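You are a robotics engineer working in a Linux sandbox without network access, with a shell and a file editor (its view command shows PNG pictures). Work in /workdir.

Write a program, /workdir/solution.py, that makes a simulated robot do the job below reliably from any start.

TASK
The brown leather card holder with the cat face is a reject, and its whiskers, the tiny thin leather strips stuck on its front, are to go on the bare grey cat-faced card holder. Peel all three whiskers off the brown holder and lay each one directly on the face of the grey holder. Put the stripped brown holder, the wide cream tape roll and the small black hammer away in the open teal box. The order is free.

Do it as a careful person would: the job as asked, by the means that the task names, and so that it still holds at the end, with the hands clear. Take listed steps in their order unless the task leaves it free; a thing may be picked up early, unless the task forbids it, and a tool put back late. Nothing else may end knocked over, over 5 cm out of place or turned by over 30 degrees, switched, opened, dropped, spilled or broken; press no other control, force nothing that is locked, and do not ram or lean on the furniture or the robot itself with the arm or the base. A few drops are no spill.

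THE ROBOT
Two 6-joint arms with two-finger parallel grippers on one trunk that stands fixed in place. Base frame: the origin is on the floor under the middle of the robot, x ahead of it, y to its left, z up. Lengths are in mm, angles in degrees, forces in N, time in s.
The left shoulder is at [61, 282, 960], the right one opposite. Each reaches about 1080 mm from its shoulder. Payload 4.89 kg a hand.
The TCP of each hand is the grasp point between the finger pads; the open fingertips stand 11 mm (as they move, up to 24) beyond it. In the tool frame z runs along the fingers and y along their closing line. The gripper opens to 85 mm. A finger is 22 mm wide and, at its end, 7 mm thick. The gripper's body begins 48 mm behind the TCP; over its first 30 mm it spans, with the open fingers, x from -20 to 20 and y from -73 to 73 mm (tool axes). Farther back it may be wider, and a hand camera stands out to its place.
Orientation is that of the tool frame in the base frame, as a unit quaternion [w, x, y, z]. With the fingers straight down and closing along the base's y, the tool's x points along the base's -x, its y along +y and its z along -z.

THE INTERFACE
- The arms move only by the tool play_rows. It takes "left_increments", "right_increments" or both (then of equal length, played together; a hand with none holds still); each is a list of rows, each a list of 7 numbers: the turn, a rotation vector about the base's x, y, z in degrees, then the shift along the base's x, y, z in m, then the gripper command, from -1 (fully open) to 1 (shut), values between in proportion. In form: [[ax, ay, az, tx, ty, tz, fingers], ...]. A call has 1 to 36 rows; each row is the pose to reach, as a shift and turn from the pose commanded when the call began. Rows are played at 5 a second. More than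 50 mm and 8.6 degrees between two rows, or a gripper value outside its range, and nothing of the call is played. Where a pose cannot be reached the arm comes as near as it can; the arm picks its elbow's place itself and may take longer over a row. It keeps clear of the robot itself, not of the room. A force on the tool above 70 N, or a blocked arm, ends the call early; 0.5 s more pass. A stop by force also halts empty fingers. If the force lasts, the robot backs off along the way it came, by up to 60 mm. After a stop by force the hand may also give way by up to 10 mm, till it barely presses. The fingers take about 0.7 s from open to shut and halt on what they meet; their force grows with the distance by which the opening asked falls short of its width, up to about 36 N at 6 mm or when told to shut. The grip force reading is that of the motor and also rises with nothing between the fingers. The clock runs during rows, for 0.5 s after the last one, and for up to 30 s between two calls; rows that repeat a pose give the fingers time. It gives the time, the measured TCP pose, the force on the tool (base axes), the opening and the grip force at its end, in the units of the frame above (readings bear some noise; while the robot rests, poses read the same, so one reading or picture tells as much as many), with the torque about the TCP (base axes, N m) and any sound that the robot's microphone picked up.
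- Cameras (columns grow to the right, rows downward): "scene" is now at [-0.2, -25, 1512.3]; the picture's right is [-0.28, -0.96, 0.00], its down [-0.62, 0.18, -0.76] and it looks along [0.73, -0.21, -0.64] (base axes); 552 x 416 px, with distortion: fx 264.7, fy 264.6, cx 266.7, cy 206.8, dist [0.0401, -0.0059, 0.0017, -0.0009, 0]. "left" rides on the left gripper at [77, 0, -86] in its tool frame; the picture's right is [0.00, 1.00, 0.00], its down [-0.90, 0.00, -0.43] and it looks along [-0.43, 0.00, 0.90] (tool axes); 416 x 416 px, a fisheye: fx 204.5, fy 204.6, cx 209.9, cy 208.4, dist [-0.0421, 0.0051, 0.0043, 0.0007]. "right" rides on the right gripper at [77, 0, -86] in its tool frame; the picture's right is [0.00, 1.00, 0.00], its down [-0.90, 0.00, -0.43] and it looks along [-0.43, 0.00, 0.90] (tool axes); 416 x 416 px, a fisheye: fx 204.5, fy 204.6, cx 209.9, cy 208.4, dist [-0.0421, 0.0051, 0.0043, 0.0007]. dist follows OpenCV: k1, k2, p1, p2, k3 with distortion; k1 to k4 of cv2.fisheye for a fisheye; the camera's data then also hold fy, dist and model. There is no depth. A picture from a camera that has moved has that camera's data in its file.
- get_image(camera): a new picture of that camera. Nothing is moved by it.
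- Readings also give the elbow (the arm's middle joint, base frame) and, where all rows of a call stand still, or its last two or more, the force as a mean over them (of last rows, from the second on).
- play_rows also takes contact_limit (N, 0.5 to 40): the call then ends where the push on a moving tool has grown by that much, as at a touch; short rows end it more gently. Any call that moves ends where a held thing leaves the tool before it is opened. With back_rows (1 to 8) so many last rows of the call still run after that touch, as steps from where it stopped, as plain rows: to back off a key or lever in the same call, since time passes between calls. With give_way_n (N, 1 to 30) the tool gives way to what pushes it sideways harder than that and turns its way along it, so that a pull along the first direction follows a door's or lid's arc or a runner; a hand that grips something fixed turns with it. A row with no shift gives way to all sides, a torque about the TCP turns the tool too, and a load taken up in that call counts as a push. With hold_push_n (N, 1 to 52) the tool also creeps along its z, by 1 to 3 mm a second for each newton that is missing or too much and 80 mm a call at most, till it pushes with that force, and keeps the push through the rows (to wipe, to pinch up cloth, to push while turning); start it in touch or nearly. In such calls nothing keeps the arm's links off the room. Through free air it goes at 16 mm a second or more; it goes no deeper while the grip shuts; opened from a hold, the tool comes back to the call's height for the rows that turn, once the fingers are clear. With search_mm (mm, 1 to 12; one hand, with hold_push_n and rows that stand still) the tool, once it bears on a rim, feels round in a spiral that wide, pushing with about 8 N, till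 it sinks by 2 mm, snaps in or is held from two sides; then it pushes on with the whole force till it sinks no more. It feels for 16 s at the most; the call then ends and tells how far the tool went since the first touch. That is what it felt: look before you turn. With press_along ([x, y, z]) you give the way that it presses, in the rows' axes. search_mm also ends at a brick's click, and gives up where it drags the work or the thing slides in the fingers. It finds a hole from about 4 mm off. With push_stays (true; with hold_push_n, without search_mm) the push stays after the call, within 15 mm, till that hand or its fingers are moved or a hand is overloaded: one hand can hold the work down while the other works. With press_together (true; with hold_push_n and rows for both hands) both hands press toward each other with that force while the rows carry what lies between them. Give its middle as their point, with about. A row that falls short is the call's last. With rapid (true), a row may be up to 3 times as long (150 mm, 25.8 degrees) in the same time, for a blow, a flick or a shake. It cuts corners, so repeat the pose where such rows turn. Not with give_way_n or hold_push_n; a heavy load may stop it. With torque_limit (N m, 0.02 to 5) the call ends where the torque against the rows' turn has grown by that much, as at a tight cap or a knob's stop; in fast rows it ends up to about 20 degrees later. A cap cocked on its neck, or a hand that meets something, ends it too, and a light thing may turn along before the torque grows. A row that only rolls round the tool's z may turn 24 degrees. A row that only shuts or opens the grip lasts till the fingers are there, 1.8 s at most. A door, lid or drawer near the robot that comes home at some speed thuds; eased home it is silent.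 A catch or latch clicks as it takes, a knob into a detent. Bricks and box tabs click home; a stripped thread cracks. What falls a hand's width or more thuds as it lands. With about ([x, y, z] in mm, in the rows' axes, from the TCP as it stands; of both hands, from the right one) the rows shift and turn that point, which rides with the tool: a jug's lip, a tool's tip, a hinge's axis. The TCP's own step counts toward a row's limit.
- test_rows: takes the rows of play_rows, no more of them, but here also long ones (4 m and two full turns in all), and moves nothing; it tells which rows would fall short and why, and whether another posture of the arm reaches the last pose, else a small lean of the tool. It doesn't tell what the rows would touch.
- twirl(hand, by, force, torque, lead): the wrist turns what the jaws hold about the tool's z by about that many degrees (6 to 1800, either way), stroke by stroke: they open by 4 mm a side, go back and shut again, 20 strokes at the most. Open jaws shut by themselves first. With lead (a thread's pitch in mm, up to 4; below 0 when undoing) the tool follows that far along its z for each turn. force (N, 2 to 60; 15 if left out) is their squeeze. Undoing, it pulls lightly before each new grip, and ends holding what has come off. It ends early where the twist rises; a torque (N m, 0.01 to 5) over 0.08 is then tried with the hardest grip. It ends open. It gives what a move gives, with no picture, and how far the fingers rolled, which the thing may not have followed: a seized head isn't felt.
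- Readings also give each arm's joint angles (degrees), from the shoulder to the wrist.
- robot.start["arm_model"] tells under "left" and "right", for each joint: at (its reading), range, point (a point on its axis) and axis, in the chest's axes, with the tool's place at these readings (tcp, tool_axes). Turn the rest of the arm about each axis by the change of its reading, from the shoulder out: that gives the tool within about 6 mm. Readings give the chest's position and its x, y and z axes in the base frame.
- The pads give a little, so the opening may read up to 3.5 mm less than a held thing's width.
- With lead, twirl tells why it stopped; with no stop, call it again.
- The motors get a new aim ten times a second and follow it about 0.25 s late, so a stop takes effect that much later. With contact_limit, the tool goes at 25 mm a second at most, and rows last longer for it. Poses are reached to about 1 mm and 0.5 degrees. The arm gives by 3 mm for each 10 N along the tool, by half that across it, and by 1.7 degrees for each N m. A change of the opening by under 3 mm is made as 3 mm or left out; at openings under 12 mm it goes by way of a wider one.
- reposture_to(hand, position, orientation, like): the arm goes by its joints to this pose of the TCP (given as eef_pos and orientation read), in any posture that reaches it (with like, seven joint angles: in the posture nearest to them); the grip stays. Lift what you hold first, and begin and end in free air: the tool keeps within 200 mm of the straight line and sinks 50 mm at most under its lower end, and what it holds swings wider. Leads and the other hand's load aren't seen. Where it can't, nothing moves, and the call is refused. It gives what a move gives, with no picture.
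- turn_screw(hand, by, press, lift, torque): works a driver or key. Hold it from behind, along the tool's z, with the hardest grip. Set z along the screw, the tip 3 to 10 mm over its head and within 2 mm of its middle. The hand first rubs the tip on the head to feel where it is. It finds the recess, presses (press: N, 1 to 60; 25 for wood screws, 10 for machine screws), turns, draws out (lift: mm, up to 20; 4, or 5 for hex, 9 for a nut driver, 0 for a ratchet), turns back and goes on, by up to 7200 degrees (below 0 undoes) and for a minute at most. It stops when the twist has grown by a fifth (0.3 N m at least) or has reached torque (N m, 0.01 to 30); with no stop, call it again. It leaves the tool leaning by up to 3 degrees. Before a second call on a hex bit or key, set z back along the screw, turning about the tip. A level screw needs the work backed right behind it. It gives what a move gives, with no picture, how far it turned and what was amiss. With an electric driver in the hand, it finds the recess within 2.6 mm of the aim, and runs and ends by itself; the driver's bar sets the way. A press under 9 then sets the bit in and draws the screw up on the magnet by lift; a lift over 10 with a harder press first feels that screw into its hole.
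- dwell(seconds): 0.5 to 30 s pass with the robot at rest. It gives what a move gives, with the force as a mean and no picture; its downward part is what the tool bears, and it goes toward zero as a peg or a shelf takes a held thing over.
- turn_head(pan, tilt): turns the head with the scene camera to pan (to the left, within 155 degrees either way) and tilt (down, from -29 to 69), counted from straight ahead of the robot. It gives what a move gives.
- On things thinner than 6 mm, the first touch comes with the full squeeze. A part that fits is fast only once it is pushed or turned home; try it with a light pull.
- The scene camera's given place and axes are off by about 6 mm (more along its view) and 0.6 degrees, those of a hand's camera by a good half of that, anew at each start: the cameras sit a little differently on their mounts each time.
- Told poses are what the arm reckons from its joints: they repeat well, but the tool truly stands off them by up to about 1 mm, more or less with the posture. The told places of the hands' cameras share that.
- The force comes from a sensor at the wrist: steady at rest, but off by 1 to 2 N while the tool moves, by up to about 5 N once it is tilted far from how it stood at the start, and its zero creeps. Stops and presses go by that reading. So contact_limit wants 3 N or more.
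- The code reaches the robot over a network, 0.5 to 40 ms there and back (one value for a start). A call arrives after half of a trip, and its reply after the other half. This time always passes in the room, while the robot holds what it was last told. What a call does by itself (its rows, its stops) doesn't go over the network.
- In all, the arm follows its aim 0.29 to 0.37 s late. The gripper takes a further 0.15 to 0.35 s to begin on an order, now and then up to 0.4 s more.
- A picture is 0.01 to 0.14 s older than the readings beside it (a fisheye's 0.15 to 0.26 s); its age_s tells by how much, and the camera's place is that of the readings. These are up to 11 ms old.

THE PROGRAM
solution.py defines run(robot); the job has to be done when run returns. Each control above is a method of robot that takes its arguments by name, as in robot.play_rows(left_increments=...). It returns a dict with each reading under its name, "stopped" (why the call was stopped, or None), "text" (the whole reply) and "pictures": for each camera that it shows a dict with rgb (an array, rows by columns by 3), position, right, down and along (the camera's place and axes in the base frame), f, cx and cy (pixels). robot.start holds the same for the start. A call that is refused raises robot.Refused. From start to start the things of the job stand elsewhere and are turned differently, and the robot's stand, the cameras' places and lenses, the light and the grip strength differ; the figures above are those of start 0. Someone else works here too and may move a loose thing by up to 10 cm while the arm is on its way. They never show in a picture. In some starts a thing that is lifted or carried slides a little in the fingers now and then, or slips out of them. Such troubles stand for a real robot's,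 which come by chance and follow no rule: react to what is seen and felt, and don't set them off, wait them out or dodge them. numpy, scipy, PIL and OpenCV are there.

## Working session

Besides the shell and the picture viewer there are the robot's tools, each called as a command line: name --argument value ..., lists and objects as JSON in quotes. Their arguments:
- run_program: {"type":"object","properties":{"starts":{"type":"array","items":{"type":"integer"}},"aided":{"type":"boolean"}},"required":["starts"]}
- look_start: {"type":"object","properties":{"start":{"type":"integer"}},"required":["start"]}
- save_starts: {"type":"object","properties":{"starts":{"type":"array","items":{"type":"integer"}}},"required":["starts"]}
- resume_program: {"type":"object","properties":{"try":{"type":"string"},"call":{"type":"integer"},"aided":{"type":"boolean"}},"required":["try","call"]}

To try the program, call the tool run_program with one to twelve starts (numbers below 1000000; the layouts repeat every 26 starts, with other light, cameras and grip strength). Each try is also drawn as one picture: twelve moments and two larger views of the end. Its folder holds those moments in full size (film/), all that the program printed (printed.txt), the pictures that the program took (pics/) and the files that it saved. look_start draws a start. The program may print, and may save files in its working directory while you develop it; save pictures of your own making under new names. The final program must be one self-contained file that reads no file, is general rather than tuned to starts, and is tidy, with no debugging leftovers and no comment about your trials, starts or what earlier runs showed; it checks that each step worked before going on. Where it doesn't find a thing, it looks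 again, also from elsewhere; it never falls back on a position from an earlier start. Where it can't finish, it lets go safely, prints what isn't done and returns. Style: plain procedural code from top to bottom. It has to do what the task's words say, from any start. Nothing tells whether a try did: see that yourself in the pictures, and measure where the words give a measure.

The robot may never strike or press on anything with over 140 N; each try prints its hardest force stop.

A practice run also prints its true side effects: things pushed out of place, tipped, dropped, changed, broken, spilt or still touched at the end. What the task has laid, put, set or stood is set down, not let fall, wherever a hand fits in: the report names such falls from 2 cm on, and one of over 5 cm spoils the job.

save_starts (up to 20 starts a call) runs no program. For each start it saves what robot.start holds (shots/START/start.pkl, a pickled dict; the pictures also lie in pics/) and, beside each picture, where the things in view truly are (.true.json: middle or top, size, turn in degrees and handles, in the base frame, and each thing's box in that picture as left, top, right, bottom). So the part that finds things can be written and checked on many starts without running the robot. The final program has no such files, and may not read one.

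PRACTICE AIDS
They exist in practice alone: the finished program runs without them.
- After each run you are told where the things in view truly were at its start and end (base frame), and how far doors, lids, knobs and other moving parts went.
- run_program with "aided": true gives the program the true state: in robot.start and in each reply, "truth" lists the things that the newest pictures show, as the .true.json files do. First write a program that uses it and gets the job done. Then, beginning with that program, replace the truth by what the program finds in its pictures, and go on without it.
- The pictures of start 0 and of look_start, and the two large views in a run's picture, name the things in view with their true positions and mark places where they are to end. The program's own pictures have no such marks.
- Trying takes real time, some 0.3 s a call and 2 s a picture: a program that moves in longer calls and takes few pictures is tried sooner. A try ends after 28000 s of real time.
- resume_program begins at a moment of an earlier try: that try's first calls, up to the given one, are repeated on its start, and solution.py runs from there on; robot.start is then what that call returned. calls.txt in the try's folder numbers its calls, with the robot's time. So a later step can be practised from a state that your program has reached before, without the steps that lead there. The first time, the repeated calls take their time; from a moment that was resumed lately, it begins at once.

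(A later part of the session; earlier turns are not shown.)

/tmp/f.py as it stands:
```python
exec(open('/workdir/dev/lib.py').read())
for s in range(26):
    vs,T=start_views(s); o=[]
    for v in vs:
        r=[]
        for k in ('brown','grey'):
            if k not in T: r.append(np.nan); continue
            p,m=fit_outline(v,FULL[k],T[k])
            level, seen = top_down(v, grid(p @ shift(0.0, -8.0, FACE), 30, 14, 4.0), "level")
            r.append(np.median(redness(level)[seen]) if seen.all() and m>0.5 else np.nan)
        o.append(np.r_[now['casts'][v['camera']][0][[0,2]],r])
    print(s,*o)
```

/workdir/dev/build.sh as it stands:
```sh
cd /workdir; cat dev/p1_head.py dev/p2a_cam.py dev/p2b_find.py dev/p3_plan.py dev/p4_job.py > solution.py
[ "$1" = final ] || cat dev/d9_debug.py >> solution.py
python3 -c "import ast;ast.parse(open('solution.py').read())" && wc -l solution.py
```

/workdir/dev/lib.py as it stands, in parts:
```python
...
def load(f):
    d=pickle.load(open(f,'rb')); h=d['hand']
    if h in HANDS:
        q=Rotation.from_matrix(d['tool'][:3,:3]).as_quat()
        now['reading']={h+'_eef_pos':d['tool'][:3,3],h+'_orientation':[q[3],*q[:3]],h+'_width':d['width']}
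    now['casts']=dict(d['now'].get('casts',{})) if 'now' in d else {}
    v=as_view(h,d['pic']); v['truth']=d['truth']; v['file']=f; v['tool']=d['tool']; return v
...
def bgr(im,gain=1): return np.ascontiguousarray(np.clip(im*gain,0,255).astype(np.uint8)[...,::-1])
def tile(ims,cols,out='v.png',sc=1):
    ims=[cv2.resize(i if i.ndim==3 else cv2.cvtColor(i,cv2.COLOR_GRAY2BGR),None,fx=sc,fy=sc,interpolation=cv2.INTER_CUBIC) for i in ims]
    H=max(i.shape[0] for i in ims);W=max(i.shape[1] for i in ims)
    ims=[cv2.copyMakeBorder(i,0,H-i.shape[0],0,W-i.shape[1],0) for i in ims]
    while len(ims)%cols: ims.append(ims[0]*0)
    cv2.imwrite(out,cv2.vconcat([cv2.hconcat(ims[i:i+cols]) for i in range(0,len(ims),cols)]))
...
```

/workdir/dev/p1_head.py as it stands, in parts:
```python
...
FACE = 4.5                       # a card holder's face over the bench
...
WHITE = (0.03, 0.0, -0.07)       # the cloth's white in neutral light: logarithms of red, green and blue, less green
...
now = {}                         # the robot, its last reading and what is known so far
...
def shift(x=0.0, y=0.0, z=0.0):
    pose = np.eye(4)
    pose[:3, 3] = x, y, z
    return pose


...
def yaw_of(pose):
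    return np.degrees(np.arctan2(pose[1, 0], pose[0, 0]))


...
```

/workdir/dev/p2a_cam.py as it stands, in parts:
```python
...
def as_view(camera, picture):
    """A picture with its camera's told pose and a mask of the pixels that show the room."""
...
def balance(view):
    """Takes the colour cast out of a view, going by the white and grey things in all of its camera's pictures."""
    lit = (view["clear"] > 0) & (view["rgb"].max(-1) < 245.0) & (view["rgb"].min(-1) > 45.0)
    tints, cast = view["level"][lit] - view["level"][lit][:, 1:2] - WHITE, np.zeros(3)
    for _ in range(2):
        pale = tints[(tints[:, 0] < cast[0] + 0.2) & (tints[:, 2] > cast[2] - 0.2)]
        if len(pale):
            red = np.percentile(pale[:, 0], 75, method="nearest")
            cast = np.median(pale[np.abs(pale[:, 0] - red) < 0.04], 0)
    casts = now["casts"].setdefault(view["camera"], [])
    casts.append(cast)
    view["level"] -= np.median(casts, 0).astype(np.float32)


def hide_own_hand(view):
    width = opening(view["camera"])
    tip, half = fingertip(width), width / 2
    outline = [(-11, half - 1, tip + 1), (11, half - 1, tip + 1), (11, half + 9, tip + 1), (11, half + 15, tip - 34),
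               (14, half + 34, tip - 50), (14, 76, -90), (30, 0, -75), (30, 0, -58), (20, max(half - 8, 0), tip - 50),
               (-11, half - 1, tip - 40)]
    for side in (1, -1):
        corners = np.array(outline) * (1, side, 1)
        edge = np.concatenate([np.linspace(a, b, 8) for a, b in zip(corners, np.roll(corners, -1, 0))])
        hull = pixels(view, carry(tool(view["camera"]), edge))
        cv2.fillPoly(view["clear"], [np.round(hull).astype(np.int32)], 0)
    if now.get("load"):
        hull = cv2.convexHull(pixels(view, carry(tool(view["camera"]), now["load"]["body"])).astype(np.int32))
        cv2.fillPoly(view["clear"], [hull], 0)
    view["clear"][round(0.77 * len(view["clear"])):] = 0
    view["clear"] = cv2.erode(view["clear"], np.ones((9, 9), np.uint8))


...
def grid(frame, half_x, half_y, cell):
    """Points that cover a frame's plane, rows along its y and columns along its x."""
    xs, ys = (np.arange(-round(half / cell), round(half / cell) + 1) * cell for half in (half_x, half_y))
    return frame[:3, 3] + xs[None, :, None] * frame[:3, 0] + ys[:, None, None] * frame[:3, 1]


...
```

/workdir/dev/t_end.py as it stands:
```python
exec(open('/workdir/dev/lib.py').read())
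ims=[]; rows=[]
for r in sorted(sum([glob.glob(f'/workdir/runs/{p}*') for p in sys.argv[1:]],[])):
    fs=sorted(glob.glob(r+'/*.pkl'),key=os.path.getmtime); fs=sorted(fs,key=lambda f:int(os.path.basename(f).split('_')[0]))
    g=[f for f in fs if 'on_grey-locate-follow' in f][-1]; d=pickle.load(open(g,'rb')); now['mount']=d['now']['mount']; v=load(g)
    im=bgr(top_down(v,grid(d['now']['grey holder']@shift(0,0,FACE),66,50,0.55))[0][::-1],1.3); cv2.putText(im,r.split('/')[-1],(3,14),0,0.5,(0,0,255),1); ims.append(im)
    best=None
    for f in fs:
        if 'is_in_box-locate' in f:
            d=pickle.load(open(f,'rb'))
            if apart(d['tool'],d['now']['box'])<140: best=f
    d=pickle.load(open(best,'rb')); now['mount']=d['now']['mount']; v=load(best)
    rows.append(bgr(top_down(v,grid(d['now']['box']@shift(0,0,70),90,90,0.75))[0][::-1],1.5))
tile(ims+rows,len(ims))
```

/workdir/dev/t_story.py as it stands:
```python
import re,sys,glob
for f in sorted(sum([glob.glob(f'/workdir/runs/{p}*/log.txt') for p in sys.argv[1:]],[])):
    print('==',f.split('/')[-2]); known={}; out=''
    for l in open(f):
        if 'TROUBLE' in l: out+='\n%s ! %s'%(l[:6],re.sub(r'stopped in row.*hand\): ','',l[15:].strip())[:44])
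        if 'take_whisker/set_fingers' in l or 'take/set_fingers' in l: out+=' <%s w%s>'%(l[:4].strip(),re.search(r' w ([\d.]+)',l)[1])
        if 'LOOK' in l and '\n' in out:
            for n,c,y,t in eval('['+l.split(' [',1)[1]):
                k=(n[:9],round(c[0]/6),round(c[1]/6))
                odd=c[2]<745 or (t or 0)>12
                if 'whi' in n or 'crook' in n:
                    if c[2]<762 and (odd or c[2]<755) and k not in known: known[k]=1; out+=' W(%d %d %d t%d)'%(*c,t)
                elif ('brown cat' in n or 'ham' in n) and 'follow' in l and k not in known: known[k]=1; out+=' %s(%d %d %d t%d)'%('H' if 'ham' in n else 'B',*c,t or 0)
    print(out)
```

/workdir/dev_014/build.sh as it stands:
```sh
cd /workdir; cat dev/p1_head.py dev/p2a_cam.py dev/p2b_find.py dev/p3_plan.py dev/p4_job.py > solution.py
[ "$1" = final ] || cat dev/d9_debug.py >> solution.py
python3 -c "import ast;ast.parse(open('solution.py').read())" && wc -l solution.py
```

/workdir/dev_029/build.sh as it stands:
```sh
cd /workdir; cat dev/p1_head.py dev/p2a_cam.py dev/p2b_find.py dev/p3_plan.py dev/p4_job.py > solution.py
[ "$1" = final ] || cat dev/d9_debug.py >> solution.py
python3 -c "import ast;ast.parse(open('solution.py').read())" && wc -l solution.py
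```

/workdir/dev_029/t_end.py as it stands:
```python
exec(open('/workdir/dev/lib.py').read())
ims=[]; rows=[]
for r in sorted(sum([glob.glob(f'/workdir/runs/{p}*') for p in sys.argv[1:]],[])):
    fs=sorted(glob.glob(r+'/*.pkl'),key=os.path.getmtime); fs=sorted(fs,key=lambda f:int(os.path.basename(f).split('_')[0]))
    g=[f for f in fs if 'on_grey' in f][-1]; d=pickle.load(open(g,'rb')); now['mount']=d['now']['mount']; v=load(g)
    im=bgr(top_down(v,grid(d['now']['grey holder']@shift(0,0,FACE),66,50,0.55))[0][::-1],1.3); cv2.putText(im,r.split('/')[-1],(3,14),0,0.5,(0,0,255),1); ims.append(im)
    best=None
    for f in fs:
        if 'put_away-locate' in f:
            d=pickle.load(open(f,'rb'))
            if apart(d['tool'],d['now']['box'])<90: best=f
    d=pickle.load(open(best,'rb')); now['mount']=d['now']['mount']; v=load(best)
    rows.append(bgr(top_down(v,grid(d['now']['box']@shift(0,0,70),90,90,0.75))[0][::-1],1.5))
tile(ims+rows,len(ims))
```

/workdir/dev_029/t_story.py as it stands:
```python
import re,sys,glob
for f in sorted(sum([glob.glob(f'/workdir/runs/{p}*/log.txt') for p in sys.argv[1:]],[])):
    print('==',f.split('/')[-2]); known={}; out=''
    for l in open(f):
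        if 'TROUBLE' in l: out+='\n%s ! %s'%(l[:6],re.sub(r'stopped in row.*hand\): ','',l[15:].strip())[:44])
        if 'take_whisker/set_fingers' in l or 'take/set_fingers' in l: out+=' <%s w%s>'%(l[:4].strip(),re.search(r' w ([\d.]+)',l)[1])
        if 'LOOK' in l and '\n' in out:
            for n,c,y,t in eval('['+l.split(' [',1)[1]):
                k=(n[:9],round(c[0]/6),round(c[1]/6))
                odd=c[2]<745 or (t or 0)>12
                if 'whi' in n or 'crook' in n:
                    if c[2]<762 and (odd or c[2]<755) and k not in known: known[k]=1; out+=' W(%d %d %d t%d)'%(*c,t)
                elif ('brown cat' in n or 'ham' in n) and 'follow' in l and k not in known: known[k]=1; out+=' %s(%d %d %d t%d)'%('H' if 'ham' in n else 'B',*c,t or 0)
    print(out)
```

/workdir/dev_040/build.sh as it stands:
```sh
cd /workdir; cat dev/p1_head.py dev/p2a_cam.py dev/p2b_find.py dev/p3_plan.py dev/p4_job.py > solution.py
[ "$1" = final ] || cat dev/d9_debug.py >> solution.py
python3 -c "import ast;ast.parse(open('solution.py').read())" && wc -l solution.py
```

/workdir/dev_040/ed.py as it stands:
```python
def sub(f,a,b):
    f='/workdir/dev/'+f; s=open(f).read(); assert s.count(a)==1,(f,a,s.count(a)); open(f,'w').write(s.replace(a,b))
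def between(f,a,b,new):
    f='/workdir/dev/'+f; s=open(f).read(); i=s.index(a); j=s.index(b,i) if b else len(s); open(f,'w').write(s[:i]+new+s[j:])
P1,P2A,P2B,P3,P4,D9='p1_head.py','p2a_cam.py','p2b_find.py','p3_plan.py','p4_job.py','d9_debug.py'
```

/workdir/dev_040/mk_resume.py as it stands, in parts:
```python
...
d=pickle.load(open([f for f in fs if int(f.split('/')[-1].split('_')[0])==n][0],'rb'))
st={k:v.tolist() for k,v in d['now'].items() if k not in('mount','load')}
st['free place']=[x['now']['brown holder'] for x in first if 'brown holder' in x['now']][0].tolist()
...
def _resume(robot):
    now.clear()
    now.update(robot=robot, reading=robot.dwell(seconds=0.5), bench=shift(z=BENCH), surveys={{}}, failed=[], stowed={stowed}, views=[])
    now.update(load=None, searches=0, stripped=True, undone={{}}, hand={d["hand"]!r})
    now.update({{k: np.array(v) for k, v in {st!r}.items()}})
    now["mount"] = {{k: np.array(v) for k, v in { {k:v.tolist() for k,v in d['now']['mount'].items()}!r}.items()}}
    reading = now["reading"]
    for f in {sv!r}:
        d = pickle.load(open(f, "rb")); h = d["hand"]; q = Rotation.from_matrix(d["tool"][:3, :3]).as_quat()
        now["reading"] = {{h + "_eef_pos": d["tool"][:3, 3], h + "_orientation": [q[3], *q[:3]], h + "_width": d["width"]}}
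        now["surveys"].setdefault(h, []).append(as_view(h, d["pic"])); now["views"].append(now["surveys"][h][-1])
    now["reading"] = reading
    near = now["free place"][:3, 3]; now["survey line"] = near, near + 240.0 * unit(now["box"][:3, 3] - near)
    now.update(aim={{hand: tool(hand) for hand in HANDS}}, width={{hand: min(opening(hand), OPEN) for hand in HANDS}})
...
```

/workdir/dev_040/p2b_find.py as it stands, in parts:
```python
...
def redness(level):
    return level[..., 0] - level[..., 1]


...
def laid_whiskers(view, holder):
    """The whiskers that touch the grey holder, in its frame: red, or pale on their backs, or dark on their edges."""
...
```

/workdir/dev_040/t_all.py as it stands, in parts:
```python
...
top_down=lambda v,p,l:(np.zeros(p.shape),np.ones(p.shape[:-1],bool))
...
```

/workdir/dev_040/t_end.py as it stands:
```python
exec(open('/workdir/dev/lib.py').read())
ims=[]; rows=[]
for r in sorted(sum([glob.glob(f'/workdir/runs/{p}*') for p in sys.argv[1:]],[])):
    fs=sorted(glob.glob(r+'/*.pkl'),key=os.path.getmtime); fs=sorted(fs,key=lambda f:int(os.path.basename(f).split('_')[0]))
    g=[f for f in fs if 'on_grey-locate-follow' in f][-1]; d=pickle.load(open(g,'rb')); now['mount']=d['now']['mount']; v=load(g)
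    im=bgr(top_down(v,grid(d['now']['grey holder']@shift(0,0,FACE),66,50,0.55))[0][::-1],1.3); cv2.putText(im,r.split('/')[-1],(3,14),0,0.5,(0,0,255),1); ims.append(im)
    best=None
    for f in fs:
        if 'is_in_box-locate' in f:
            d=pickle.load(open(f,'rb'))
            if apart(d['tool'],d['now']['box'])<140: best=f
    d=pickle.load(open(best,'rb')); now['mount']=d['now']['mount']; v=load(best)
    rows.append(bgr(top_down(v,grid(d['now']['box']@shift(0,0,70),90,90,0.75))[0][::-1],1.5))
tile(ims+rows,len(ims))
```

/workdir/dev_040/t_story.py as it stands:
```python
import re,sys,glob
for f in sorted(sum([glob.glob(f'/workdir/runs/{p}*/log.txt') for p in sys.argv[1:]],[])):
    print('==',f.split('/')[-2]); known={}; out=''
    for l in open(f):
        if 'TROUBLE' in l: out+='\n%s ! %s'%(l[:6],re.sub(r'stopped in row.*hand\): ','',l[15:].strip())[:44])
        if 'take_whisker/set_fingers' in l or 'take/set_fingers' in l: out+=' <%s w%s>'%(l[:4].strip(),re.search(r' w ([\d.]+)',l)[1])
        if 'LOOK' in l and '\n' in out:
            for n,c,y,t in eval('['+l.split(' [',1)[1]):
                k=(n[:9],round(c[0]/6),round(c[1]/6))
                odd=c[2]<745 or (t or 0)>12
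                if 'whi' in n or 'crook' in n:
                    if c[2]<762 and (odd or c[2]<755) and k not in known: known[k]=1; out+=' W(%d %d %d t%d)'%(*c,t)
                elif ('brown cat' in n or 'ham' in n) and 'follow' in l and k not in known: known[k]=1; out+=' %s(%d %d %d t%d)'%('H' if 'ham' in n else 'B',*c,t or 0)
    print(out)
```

```bash
cd /workdir && python3 - <<'E'
exec(open('dev/ed.py').read())
s=open(P2A).read()
a=s.index('    lit = (view["clear"] > 0)'); b=s.index('def hide_own_hand')
s=s[:a]+'''    level = view["level"][(view["clear"] > 0) & (view["rgb"].max(-1) < 245.0) & (view["rgb"].min(-1) > 45.0)]
    tints = (level - level[:, 1:2] - WHITE)[redness(level) < 0.28]
    casts = now["casts"].setdefault(view["camera"], [])
    if len(tints):
        # The tan floor is yellower than white, and the cloth's green is less red.
        tints = tints[tints[:, 2] > np.percentile(tints[:, 2], 85) - 0.15]
        red = np.percentile(tints[:, 0], 75, method="nearest")
        casts.append(np.median(tints[np.abs(tints[:, 0] - red) < 0.04], 0))
    view["level"] -= np.median(casts or [0.0], 0)


'''+s[b:]
open(P2A,'w').write(s)
s=open('dev/mk_resume.py').read()
s=s.replace("not in('mount','load')","not in('mount','load','casts')").replace("surveys={{}}, failed","casts={{}}, surveys={{}}, failed")
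open('dev/mk_resume.py','w').write(s)
E
cat dev/t_all.py; cat > /tmp/i.py <<'E'
exec(open('/workdir/dev/lib.py').read())
from multiprocessing import Pool
rows=pickle.load(open('/tmp/grey_rows.pkl','rb'))
runs=sorted({f.split('/')[3] for f,p in rows}); P=dict(rows)
def one(r):
    casts={}; out=[]; gs=[]
    for f in sorted(glob.glob('/workdir/runs/'+r+'/*.pkl'),key=lambda f:int(f.split('/')[-1].split('_')[0])):
        d=pickle.load(open(f,'rb')); now['mount']=d['now']['mount']; now['load']=None
        h=d['hand']; q=Rotation.from_matrix(d['tool'][:3,:3]).as_quat()
        now['reading']={h+'_eef_pos':d['tool'][:3,3],h+'_orientation':[q[3],*q[:3]],h+'_width':d['width']}
        now['casts']=casts; v=as_view(h,d['pic'])
        if f in P:
            out.append(len(laid_whiskers(v,P[f])))
            level, seen = top_down(v, grid(P[f] @ shift(0.0, -8.0, FACE), 44, 20, 4.0), "level"); gs.append(np.median(redness(level)[seen]))
    return '%s %.2f %s'%(r,np.median(gs),''.join(map(str,out)))
with Pool(4) as p: print(' | '.join(p.map(one,runs)))
E
nproc; time python3 /tmp/i.py
```

```text
exec(open('/workdir/dev/lib.py').read())
L=pickle.load(open('/workdir/dev/layouts.pk','rb'))
clutter=lambda p:0.0
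top_down=lambda v,p,l:(np.zeros(p.shape),np.ones(p.shape[:-1],bool))
for k in sorted(L):
    if len(sys.argv)>1 and str(k) not in sys.argv[1:]: continue
    if 'box' not in L[k]: L[k]['box']=L[k]['brown']@np.linalg.inv(L[7]['brown'])@L[7]['box']
    for n in WAYS: now.pop(n,None)
    now.update({FULL[n]:p for n,p in L[k].items()}); now.update(views=[0],failed=[],hand='right',stowed=[]); now['free place']=now['brown holder']
    out='%2d'%k
    for name in ('tape roll','brown holder','hammer'):
        if name not in now: continue
        t0=time.time(); w=WAYS[name]()
        try:
            c,h,g,key=best_grasp(name,w,HANDS); _,d=best_drop(h,w,g,key,now[name]@g,6.0); o=np.linalg.inv(now['box'])@d@np.linalg.inv(g)
            out+=' %s%s %3.0f t%2.0f/%2.0f s%2.0f %.0fs'%(name[0],h[0],c,tilt_of(g),tilt_of(d),180-tilt_of(o),time.time()-t0)
        except Trouble: out+=' none'
        out+=' |'; now['stowed'].append(name)
    print(out,flush=True)
2
021_start21 0.07 01233 | 021_start22 0.08 01233 | 021_start23 0.09 01233 | 021_start24 0.08 01 | 021_start25 0.07 001233 | 021_start42 0.07 01 | 025_start26 0.08 01233 | 025_start27 0.07 01233 | 025_start28 0.08 01233 | 025_start29 0.07 01233 | 025_start30 0.09 01233 | 025_start31 0.07 01233 | 026_start12 0.07 012233 | 026_start25 0.07 01222222 | 026_start26 0.08 012233 | 026_start30 0.08 0001233 | 026_start31 0.07 0000001222 | 026_start4 0.08 011233 | 027_start32 0.07 01233 | 027_start33 0.08 01233 | 027_start34 0.07 01233 | 027_start35 0.08 01233 | 027_start36 0.07 01233 | 027_start37 0.07 01233 | 028_start11 0.07 01233 | 028_start16 0.06 011233 | 028_start17 0.06 011233 | 028_start30 0.09 012233 | 028_start31 0.07 011234 | 029_start38 0.07 01233 | 029_start39 0.07 01233 | 029_start40 0.07 01233 | 029_start41 0.08 01232222 |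 029_start43 0.07 01233 | 029_start44 0.07 01233 | 031_start41 0.07 3 | 035_start45 0.07 01233 | 035_start46 0.07 01123 | 035_start47 0.07 01233 | 035_start48 0.08 01233 | 035_start49 0.07 01233 | 035_start50 0.07 01233 | 036_start46 0.08 3 | 040_start51 0.07 012333 | 040_start52 0.07 01233 | 040_start53 0.08 01233 | 040_start54 0.09 01233 | 040_start55 0.07 01233 | 040_start56 0.08 01233Traceback (most recent call last):
  File "<stdin>", line 2, in <module>
FileNotFoundError: [Errno 2] No such file or directory: 'p2a_cam.py'

real	3m16.596s
user	6m6.895s
sys	0m5.422s
```

```bash
cd /workdir && cat dev/ed.py && python3 - <<'E'
exec(open('dev/ed.py').read())
F='dev/'+P2A
s=open(F).read()
a=s.index('    lit = (view["clear"] > 0)'); b=s.index('def hide_own_hand')
s=s[:a]+'''    level = view["level"][(view["clear"] > 0) & (view["rgb"].max(-1) < 245.0) & (view["rgb"].min(-1) > 45.0)]
    tints = (level - level[:, 1:2] - WHITE)[redness(level) < 0.28]
    casts = now["casts"].setdefault(view["camera"], [])
    if len(tints):
        # The tan floor is yellower than white, and the cloth's green is less red.
        tints = tints[tints[:, 2] > np.percentile(tints[:, 2], 85) - 0.15]
        red = np.percentile(tints[:, 0], 75, method="nearest")
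        casts.append(np.median(tints[np.abs(tints[:, 0] - red) < 0.04], 0))
    view["level"] -= np.median(casts or [0.0], 0)


'''+s[b:]
open(F,'w').write(s)
s=open('dev/mk_resume.py').read()
s=s.replace("not in('mount','load')","not in('mount','load','casts')").replace("surveys={{}}, failed","casts={{}}, surveys={{}}, failed")
open('dev/mk_resume.py','w').write(s)
E
python3 /tmp/f.py | cut -c1-100 | head -8
cat > /tmp/a.py <<'E'
exec(open('/workdir/dev/lib.py').read())
rows=pickle.load(open('/tmp/grey_rows.pkl','rb')); ims=[]
ev=[]; _s=strips
def strips(e,p,l): ev.append(e.copy()); return _s(e,p,l)
for key in ('028_start31/1','040_start51/34'):
  f,p=[r for r in rows if key in r[0] and (len(r[0].split('/')[-1].split('_')[0])==3 or '51' in key)][-1]
  d=pickle.load(open(f,'rb')); now['mount']=d['now']['mount']; v=load(f)
  print(f,[(np.round(w[:2,3]),round(yaw_of(w))) for w in laid_whiskers(v,p)],v['level'].dtype)
  ims+=[bgr(top_down(v,grid(p@shift(0,0,FACE),82,68,0.5))[0][::-1],1.3),(ev[-1][::-1]*255).astype(np.uint8)]
tile(ims,2,sc=1.3)
E
python3 /tmp/a.py
```

```text
def sub(f,a,b):
    f='/workdir/dev/'+f; s=open(f).read(); assert s.count(a)==1,(f,a,s.count(a)); open(f,'w').write(s.replace(a,b))
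def between(f,a,b,new):
    f='/workdir/dev/'+f; s=open(f).read(); i=s.index(a); j=s.index(b,i) if b else len(s); open(f,'w').write(s[:i]+new+s[j:])
P1,P2A,P2B,P3,P4,D9='p1_head.py','p2a_cam.py','p2b_find.py','p3_plan.py','p4_job.py','d9_debug.py'
0 [-0.02 -0.01  0.35  0.07] [-0.02  0.01  0.38  0.09] [ 0.01 -0.    0.31  0.06]
1 [ 0.01 -0.02  0.36  0.06] [-0.01 -0.02  0.37  0.09] [-0.06  0.04  0.36  0.06]
2 [ 0.04 -0.06  0.36  0.08] [ 0.01 -0.04  0.38  0.1 ] [ 0.1  -0.12  0.32  0.05]
3 [-0.04  0.01  0.37   nan] [-0.03 -0.02  0.38  0.08] [-0.01 -0.02  0.34  0.07]
4 [ 0.07 -0.07  0.36  0.07] [-0.01 -0.02  0.38  0.09] [ 0.04 -0.06  0.29  0.05]
5 [ 0.02 -0.04  0.35  0.06] [-0.05  0.01  0.38  0.09] [ 0.01 -0.04  0.32  0.05]
6 [ 0.04 -0.05  0.35  0.06] [ 0.03 -0.01  0.36  0.08] [-0.05  0.01  0.29  0.03]
7 [-0.01  0.02  0.36   nan] [-0.03 -0.    0.38  0.08] [-0.05  0.01  0.3   0.06]
/workdir/runs/028_start31/102_s-whiskers_on_grey-locate-follow-look_at.pkl [(array([ 28., -11.]), -151), (array([-26., -16.]), 162), (array([-29.,   2.]), 165), (array([-3., 17.]), 179)] float32
/workdir/runs/040_start51/34_s-whiskers_on_grey-locate-follow-look_at.pkl [(array([-21.,   7.]), -179), (array([-26., -17.]), -166), (array([27., -7.]), -135)] float32
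```

View /workdir/v.png

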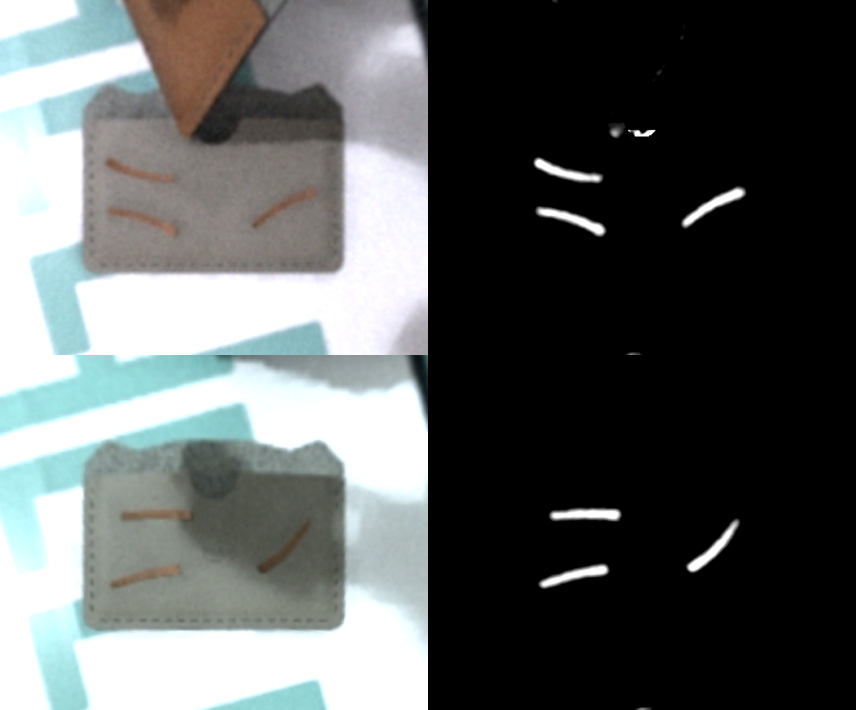

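```bash
cd /workdir && sh dev/build.sh
```

```text
1619 solution.py
```

run_program --starts '[57,58,59,60,61,62]'

```text
start 57: the program ran to its end; ended at 354 s after 164 calls; force stops 0; side effects: none; picture: runs/041_start57/film.png
truly, at the start (base frame, mm): cat card holder middle [756.0, -49.0, 753.0], turned -59.0 degrees; brown cat holder middle [645.0, 79.0, 753.0], turned -45.0 degrees; double-sided tape roll middle [809.0, 108.0, 762.0], turned -45.0 degrees; small hammer middle [941.0, -238.0, 758.0], turned 177.0 degrees; folded leather liner sheet middle [720.0, 343.0, 759.0], its own corners [[481.0, 368.0, 758.0], [483.0, 365.0, 757.0], [699.0, 581.0, 757.0], [697.0, 583.0, 759.0]], 52% lying open; folded faux leather middle [732.0, 338.0, 758.0], its own corners [[600.0, 258.0, 761.0], [482.0, 364.0, 754.0], [699.0, 581.0, 755.0], [697.0, 583.0, 761.0]], 59% lying open; faux leather sheet middle [730.0, 342.0, 753.0], its own corners [[498.0, 373.0, 753.0], [757.0, 101.0, 753.0], [964.0, 316.0, 753.0], [702.0, 578.0, 753.0]], 100% lying open; faux leather sheet middle [731.0, 341.0, 751.0], its own corners [[498.0, 374.0, 751.0], [757.0, 97.0, 751.0], [966.0, 314.0, 751.0], [702.0, 578.0, 751.0]], 100% lying open; leather offcut middle [534.0, 203.0, 752.0], turned -45.0 degrees; leather offcut middle [518.0, 201.0, 752.0], turned -45.0 degrees; leather offcut middle [522.0, 185.0, 752.0], turned -45.0 degrees; leather offcut middle [493.0, 244.0, 751.0], turned -45.0 degrees; leather offcut middle [498.0, 188.0, 750.0], turned -45.0 degrees; leather offcut middle [481.0, 209.0, 751.0], turned -45.0 degrees; thread wisp middle [459.0, 216.0, 750.0], turned -45.0 degrees; tape liner scrap middle [461.0, 225.0, 752.0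], turned -45.0 degrees
truly, at the end (base frame, mm): crooked brown whisker middle [727.0, -34.0, 756.0], turned -44.0 degrees; cat card holder middle [756.0, -49.0, 753.0], turned -59.0 degrees; brown whisker middle [750.0, -28.0, 756.0], turned -59.0 degrees; brown whisker middle [763.0, -76.0, 756.0], turned 168.0 degrees; brown cat holder middle [904.0, 5.0, 784.0], turned -143.0 degrees; gift box top [908.0, -10.0, 754.0], turned -45.0 degrees; double-sided tape roll middle [906.0, 14.0, 763.0], turned -81.0 degrees; small hammer middle [910.0, -1.0, 799.0], turned 90.0 degrees
truly, parts that move: table drawer slides from 0 (shut) to 280 (open) mm: 0 at the start, 0 to 0 on the way, 0 at the end
Trying again: stopped in row 8 (right hand): the held thing left the tool; the commanded pose is now the measured one
end 354 s

start 58: the program ran to its end; ended at 291 s after 129 calls; force stops 0; side effects: none; picture: runs/041_start58/film.png
truly, at the start (base frame, mm): cat card holder middle [756.0, -119.0, 753.0], turned -59.0 degrees; brown cat holder middle [645.0, 8.0, 753.0], turned -45.0 degrees; double-sided tape roll middle [809.0, 37.0, 762.0], turned -45.0 degrees; small hammer middle [986.0, -358.0, 758.0], turned -120.0 degrees; leather offcut middle [534.0, 132.0, 752.0], turned -45.0 degrees; leather offcut middle [518.0, 130.0, 752.0], turned -45.0 degrees; leather offcut middle [522.0, 114.0, 752.0], turned -45.0 degrees; leather offcut middle [498.0, 117.0, 750.0], turned -45.0 degrees; leather offcut middle [481.0, 138.0, 751.0], turned -45.0 degrees; leather offcut middle [493.0, 174.0, 751.0], turned -45.0 degrees; thread wisp middle [459.0, 145.0, 750.0], turned -45.0 degrees; tape liner scrap middle [461.0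, 155.0, 752.0], turned -45.0 degrees; folded leather liner sheet middle [720.0, 272.0, 759.0], its own corners [[481.0, 298.0, 758.0], [483.0, 294.0, 757.0], [699.0, 510.0, 757.0], [697.0, 513.0, 759.0]], 52% lying open; folded faux leather middle [732.0, 267.0, 758.0], its own corners [[600.0, 187.0, 761.0], [482.0, 293.0, 754.0], [699.0, 510.0, 755.0], [697.0, 513.0, 761.0]], 59% lying open; faux leather sheet middle [730.0, 271.0, 753.0], its own corners [[498.0, 302.0, 753.0], [757.0, 30.0, 753.0], [964.0, 245.0, 753.0], [702.0, 507.0, 753.0]], 100% lying open; faux leather sheet middle [731.0, 270.0, 751.0], its own corners [[498.0, 303.0, 751.0], [757.0, 26.0, 751.0], [966.0, 244.0, 751.0], [702.0, 507.0, 751.0]], 100% lying open
truly, at the end (base frame, mm): cat card holder middle [756.0, -120.0, 753.0], turned -59.0 degrees; brown cat holder middle [907.0, -88.0, 776.0], turned -136.0 degrees; double-sided tape roll middle [892.0, -91.0, 763.0], turned 108.0 degrees; small hammer middle [921.0, -80.0, 816.0], turned -2.0 degrees
truly, parts that move: table drawer slides from 0 (shut) to 280 (open) mm: 0 at the start, 0 to 0 on the way, 0 at the end
end 291 s

start 59: the program ran to its end; ended at 276 s after 127 calls; force stops 0; side effects: none; picture: runs/041_start59/film.png
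truly, at the start (base frame, mm): cat card holder middle [720.0, -155.0, 753.0], turned -59.0 degrees; brown cat holder middle [609.0, -27.0, 753.0], turned -45.0 degrees; double-sided tape roll middle [773.0, 2.0, 762.0], turned -45.0 degrees; small hammer middle [877.0, -358.0, 758.0], turned -94.0 degrees; folded leather liner sheet middle [684.0, 237.0, 759.0], its own corners [[446.0, 263.0, 758.0], [448.0, 259.0, 757.0], [664.0, 475.0, 757.0], [661.0, 478.0, 759.0]], 52% lying open; folded faux leather middle [697.0, 232.0, 758.0], its own corners [[565.0, 152.0, 761.0], [447.0, 258.0, 754.0], [664.0, 475.0, 755.0], [661.0, 478.0, 761.0]], 59% lying open; faux leather sheet middle [695.0, 236.0, 753.0], its own corners [[462.0, 267.0, 753.0], [722.0, -5.0, 753.0], [928.0, 211.0, 753.0], [667.0, 472.0, 753.0]], 100% lying open; faux leather sheet middle [695.0, 235.0, 751.0], its own corners [[463.0, 268.0, 751.0], [722.0, -9.0, 751.0], [930.0, 209.0, 751.0], [667.0, 472.0, 751.0]], 100% lying open; leather offcut middle [498.0, 97.0, 752.0], turned -45.0 degrees; leather offcut middle [457.0, 139.0, 751.0], turned -45.0 degrees; leather offcut middle [483.0, 95.0, 752.0], turned -45.0 degrees; leather offcut middle [487.0, 79.0, 752.0], turned -45.0 degrees; leather offcut middle [445.0, 103.0, 751.0], turned -45.0 degrees; leather offcut middle [463.0, 82.0, 750.0], turned -45.0 degrees; leather offcut middle [424.0, 130.0, 751.0], turned -45.0 degrees; tape liner scrap middle [425.0, 119.0, 752.0], turned -45.0 degrees
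truly, at the end (base frame, mm): cat card holder middle [720.0, -155.0, 753.0], turned -59.0 degrees; brown cat holder middle [878.0, -110.0, 787.0], turned -43.0 degrees; double-sided tape roll middle [856.0, -126.0, 763.0], turned -71.0 degrees; small hammer middle [876.0, -124.0, 805.0], turned -92.0 degrees
truly, parts that move: table drawer slides from 0 (shut) to 280 (open) mm: 0 at the start, 0 to 0 on the way, 0 at the end
end 276 s

start 60: the program ran to its end; ended at 281 s after 126 calls; force stops 0; side effects: none; picture: runs/041_start60/film.png
truly, at the start (base frame, mm): cat card holder middle [650.0, -84.0, 753.0], turned -59.0 degrees; brown cat holder middle [538.0, 44.0, 753.0], turned -45.0 degrees; double-sided tape roll middle [703.0, 72.0, 762.0], turned -45.0 degrees; small hammer middle [823.0, -309.0, 758.0], turned -135.0 degrees; folded leather liner sheet middle [613.0, 307.0, 759.0], its own corners [[375.0, 333.0, 758.0], [377.0, 330.0, 757.0], [593.0, 546.0, 757.0], [590.0, 548.0, 759.0]], 52% lying open; leather offcut middle [428.0, 168.0, 752.0], turned -45.0 degrees; folded faux leather middle [626.0, 303.0, 758.0], its own corners [[494.0, 222.0, 761.0], [376.0, 328.0, 754.0], [593.0, 546.0, 755.0], [590.0, 548.0, 761.0]], 59% lying open; leather offcut middle [412.0, 166.0, 752.0], turned -45.0 degrees; leather offcut middle [386.0, 209.0, 751.0], turned -45.0 degrees; leather offcut middle [416.0, 150.0, 752.0], turned -45.0 degrees; faux leather sheet middle [624.0, 307.0, 753.0], its own corners [[391.0, 338.0, 753.0], [651.0, 65.0, 753.0], [857.0, 281.0, 753.0], [596.0, 543.0, 753.0]], 100% lying open; faux leather sheet middle [625.0, 305.0, 751.0], its own corners [[392.0, 338.0, 751.0], [651.0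, 61.0, 751.0], [859.0, 279.0, 751.0], [596.0, 543.0, 751.0]], 100% lying open; leather offcut middle [375.0, 174.0, 751.0], turned -45.0 degrees; leather offcut middle [392.0, 152.0, 750.0], turned -45.0 degrees; leather offcut middle [353.0, 201.0, 751.0], turned -45.0 degrees; tape liner scrap middle [355.0, 190.0, 752.0], turned -45.0 degrees
truly, at the end (base frame, mm): cat card holder middle [650.0, -84.0, 753.0], turned -59.0 degrees; brown cat holder middle [798.0, -41.0, 787.0], turned -47.0 degrees; double-sided tape roll middle [775.0, -46.0, 763.0], turned -74.0 degrees; small hammer middle [792.0, -44.0, 800.0], turned -179.0 degrees; folded leather liner sheet middle [613.0, 307.0, 758.0], its own corners [[375.0, 333.0, 758.0], [377.0, 330.0, 757.0], [593.0, 546.0, 757.0], [590.0, 548.0, 759.0]], 52% lying open; folded faux leather middle [626.0, 303.0, 758.0], its own corners [[494.0, 222.0, 761.0], [376.0, 328.0, 754.0], [593.0, 546.0, 755.0], [590.0, 548.0, 761.0]], 59% lying open
truly, parts that move: table drawer slides from 0 (shut) to 280 (open) mm: 0 at the start, 0 to 0 on the way, 0 at the end
end 281 s

start 61: the program ran to its end; ended at 281 s after 128 calls; force stops 0; side effects: none; picture: runs/041_start61/film.png
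truly, at the start (base frame, mm): cat card holder middle [650.0, -84.0, 753.0], turned -59.0 degrees; brown cat holder middle [538.0, 43.0, 753.0], turned -45.0 degrees; double-sided tape roll middle [703.0, 72.0, 762.0], turned -45.0 degrees; small hammer middle [819.0, -269.0, 758.0], turned -147.0 degrees; leather offcut middle [428.0, 167.0, 752.0], turned -45.0 degrees; leather offcut middle [412.0, 166.0, 752.0], turned -45.0 degrees; leather offcut middle [416.0, 150.0, 752.0], turned -45.0 degrees; folded leather liner sheet middle [614.0, 307.0, 759.0], its own corners [[375.0, 333.0, 758.0], [377.0, 330.0, 757.0], [593.0, 545.0, 757.0], [591.0, 548.0, 759.0]], 52% lying open; folded faux leather middle [626.0, 302.0, 758.0], its own corners [[494.0, 222.0, 761.0], [376.0, 328.0, 754.0], [593.0, 545.0, 755.0], [590.0, 548.0, 761.0]], 59% lying open; leather offcut middle [386.0, 209.0, 751.0], turned -45.0 degrees; faux leather sheet middle [624.0, 307.0, 753.0], its own corners [[391.0, 338.0, 753.0], [651.0, 65.0, 753.0], [858.0, 281.0, 753.0], [596.0, 542.0, 753.0]], 100% lying open; leather offcut middle [392.0, 152.0, 750.0], turned -45.0 degrees; faux leather sheet middle [625.0, 305.0, 751.0], its own corners [[392.0, 338.0, 751.0], [651.0, 61.0, 751.0], [859.0, 279.0, 751.0], [596.0, 542.0, 751.0]], 100% lying open; leather offcut middle [375.0, 174.0, 751.0], turned -45.0 degrees; thread wisp middle [353.0, 181.0, 750.0], turned -45.0 degrees; tape liner scrap middle [355.0, 190.0, 752.0], turned -45.0 degrees
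truly, at the end (base frame, mm): cat card holder middle [650.0, -84.0, 753.0], turned -59.0 degrees; brown cat holder middle [801.0, -39.0, 787.0], turned -50.0 degrees; double-sided tape roll middle [777.0, -46.0, 763.0], turned -76.0 degrees; small hammer middle [794.0, -46.0, 801.0], turned -180.0 degrees; folded leather liner sheet middle [614.0, 307.0, 758.0], its own corners [[375.0, 333.0, 758.0], [377.0, 330.0, 757.0], [593.0, 545.0, 757.0], [591.0, 548.0, 759.0]], 52% lying open; folded faux leather middle [626.0, 302.0, 758.0], its own corners [[494.0, 222.0, 761.0], [376.0, 328.0, 754.0], [593.0, 545.0, 755.0], [590.0, 548.0, 761.0]], 59% lying open
truly, parts that move: table drawer slides from 0 (shut) to 280 (open) mm: 0 at the start, 0 to 0 on the way, 0 at the end
end 281 s

start 62: the program ran to its end; ended at 409 s after 187 calls; force stops 0; side effects: none; picture: runs/041_start62/film.png
truly, at the start (base frame, mm): cat card holder middle [650.0, 57.0, 753.0], turned -59.0 degrees; brown cat holder middle [538.0, 185.0, 753.0], turned -45.0 degrees; double-sided tape roll middle [703.0, 214.0, 762.0], turned -45.0 degrees; small hammer middle [802.0, -140.0, 758.0], turned -144.0 degrees; leather offcut middle [428.0, 309.0, 752.0], turned -45.0 degrees; leather offcut middle [431.0, 320.0, 751.0], turned -45.0 degrees; leather offcut middle [416.0, 291.0, 752.0], turned -45.0 degrees; leather offcut middle [412.0, 307.0, 752.0], turned -45.0 degrees; leather offcut middle [392.0, 294.0, 750.0], turned -45.0 degrees; folded leather liner sheet middle [614.0, 449.0, 759.0], its own corners [[375.0, 475.0, 758.0], [377.0, 471.0, 757.0], [593.0, 687.0, 757.0], [591.0, 689.0, 759.0]], 52% lying open; folded faux leather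 middle [626.0, 444.0, 758.0], its own corners [[494.0, 364.0, 761.0], [376.0, 470.0, 754.0], [593.0, 687.0, 755.0], [590.0, 689.0, 761.0]], 59% lying open; leather offcut middle [386.0, 351.0, 751.0], turned -45.0 degrees; faux leather sheet middle [624.0, 448.0, 753.0], its own corners [[391.0, 479.0, 753.0], [651.0, 207.0, 753.0], [858.0, 422.0, 753.0], [596.0, 684.0, 753.0]], 100% lying open; leather offcut middle [375.0, 315.0, 751.0], turned -45.0 degrees; leather sliver middle [378.0, 258.0, 750.0], turned -45.0 degrees; faux leather sheet middle [625.0, 447.0, 751.0], its own corners [[392.0, 480.0, 751.0], [651.0, 203.0, 751.0], [859.0, 420.0, 751.0], [596.0, 684.0, 751.0]], 100% lying open
truly, at the end (base frame, mm): crooked brown whisker middle [615.0, 80.0, 756.0], turned -48.0 degrees; cat card holder middle [643.0, 61.0, 753.0], turned -62.0 degrees; brown whisker middle [636.0, 84.0, 756.0], turned -63.0 degrees; brown whisker middle [646.0, 34.0, 756.0], turned 162.0 degrees; brown cat holder middle [799.0, 95.0, 788.0], turned -138.0 degrees; double-sided tape roll middle [776.0, 95.0, 763.0], turned -76.0 degrees; small hammer middle [793.0, 95.0, 801.0], turned 179.0 degrees; folded leather liner sheet middle [614.0, 449.0, 758.0], its own corners [[375.0, 475.0, 758.0], [377.0, 471.0, 757.0], [593.0, 687.0, 757.0], [591.0, 689.0, 759.0]], 52% lying open; folded faux leather middle [626.0, 444.0, 758.0], its own corners [[494.0, 364.0, 761.0], [376.0, 470.0, 754.0], [593.0, 687.0, 755.0], [590.0, 689.0, 761.0]], 59% lying open; faux leather sheet middle [624.0, 448.0, 753.0], its own corners [[391.0, 479.0, 753.0], [651.0, 207.0, 753.0], [858.0, 422.0, 753.0], [596.0, 684.0, 753.0]], 100% lying open; faux leather sheet middle [625.0, 447.0, 751.0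], its own corners [[392.0, 480.0, 751.0], [651.0, 203.0, 751.0], [859.0, 420.0, 751.0], [596.0, 684.0, 751.0]], 100% lying open; leather offcut middle [386.0, 351.0, 751.0], turned -45.0 degrees
truly, parts that move: table drawer slides from 0 (shut) to 280 (open) mm: 0 at the start, 0 to 0 on the way, 0 at the end
Trying again: stopped in row 14 (right hand): the held thing left the tool; the commanded pose is now the measured one
Trying again: the fingers came down on something beside the brown holder
Trying again: the fingers came down on something beside the brown holder
end 409 s
```

```bash
cd /workdir && python3 dev/t_story.py 041; python3 dev/t_end.py 041
```

```text
== 041_start57
 <161 w26.1> <187 w26.1> <215 w26.1>
 252.1 ! the held thing left the tool; the commanded 
== 041_start58
 <130 w26.1> <156 w26.1> <185 w26.1>
== 041_start59
 <122 w25.8> <147 w25.8> <172 w25.8>
== 041_start60
 <123 w25.9> <150 w25.9> <176 w25.9>
== 041_start61
 <123 w26.0> <150 w7.5> <154 w3.6> <180 w26.0>
== 041_start62
 <158 w26.0> <184 w26.0> <213 w26.0>
 252.4 ! the held thing left the tool; the commanded 
 277.2 ! the fingers came down on something beside th
 307.4 ! the fingers came down on something beside th
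```

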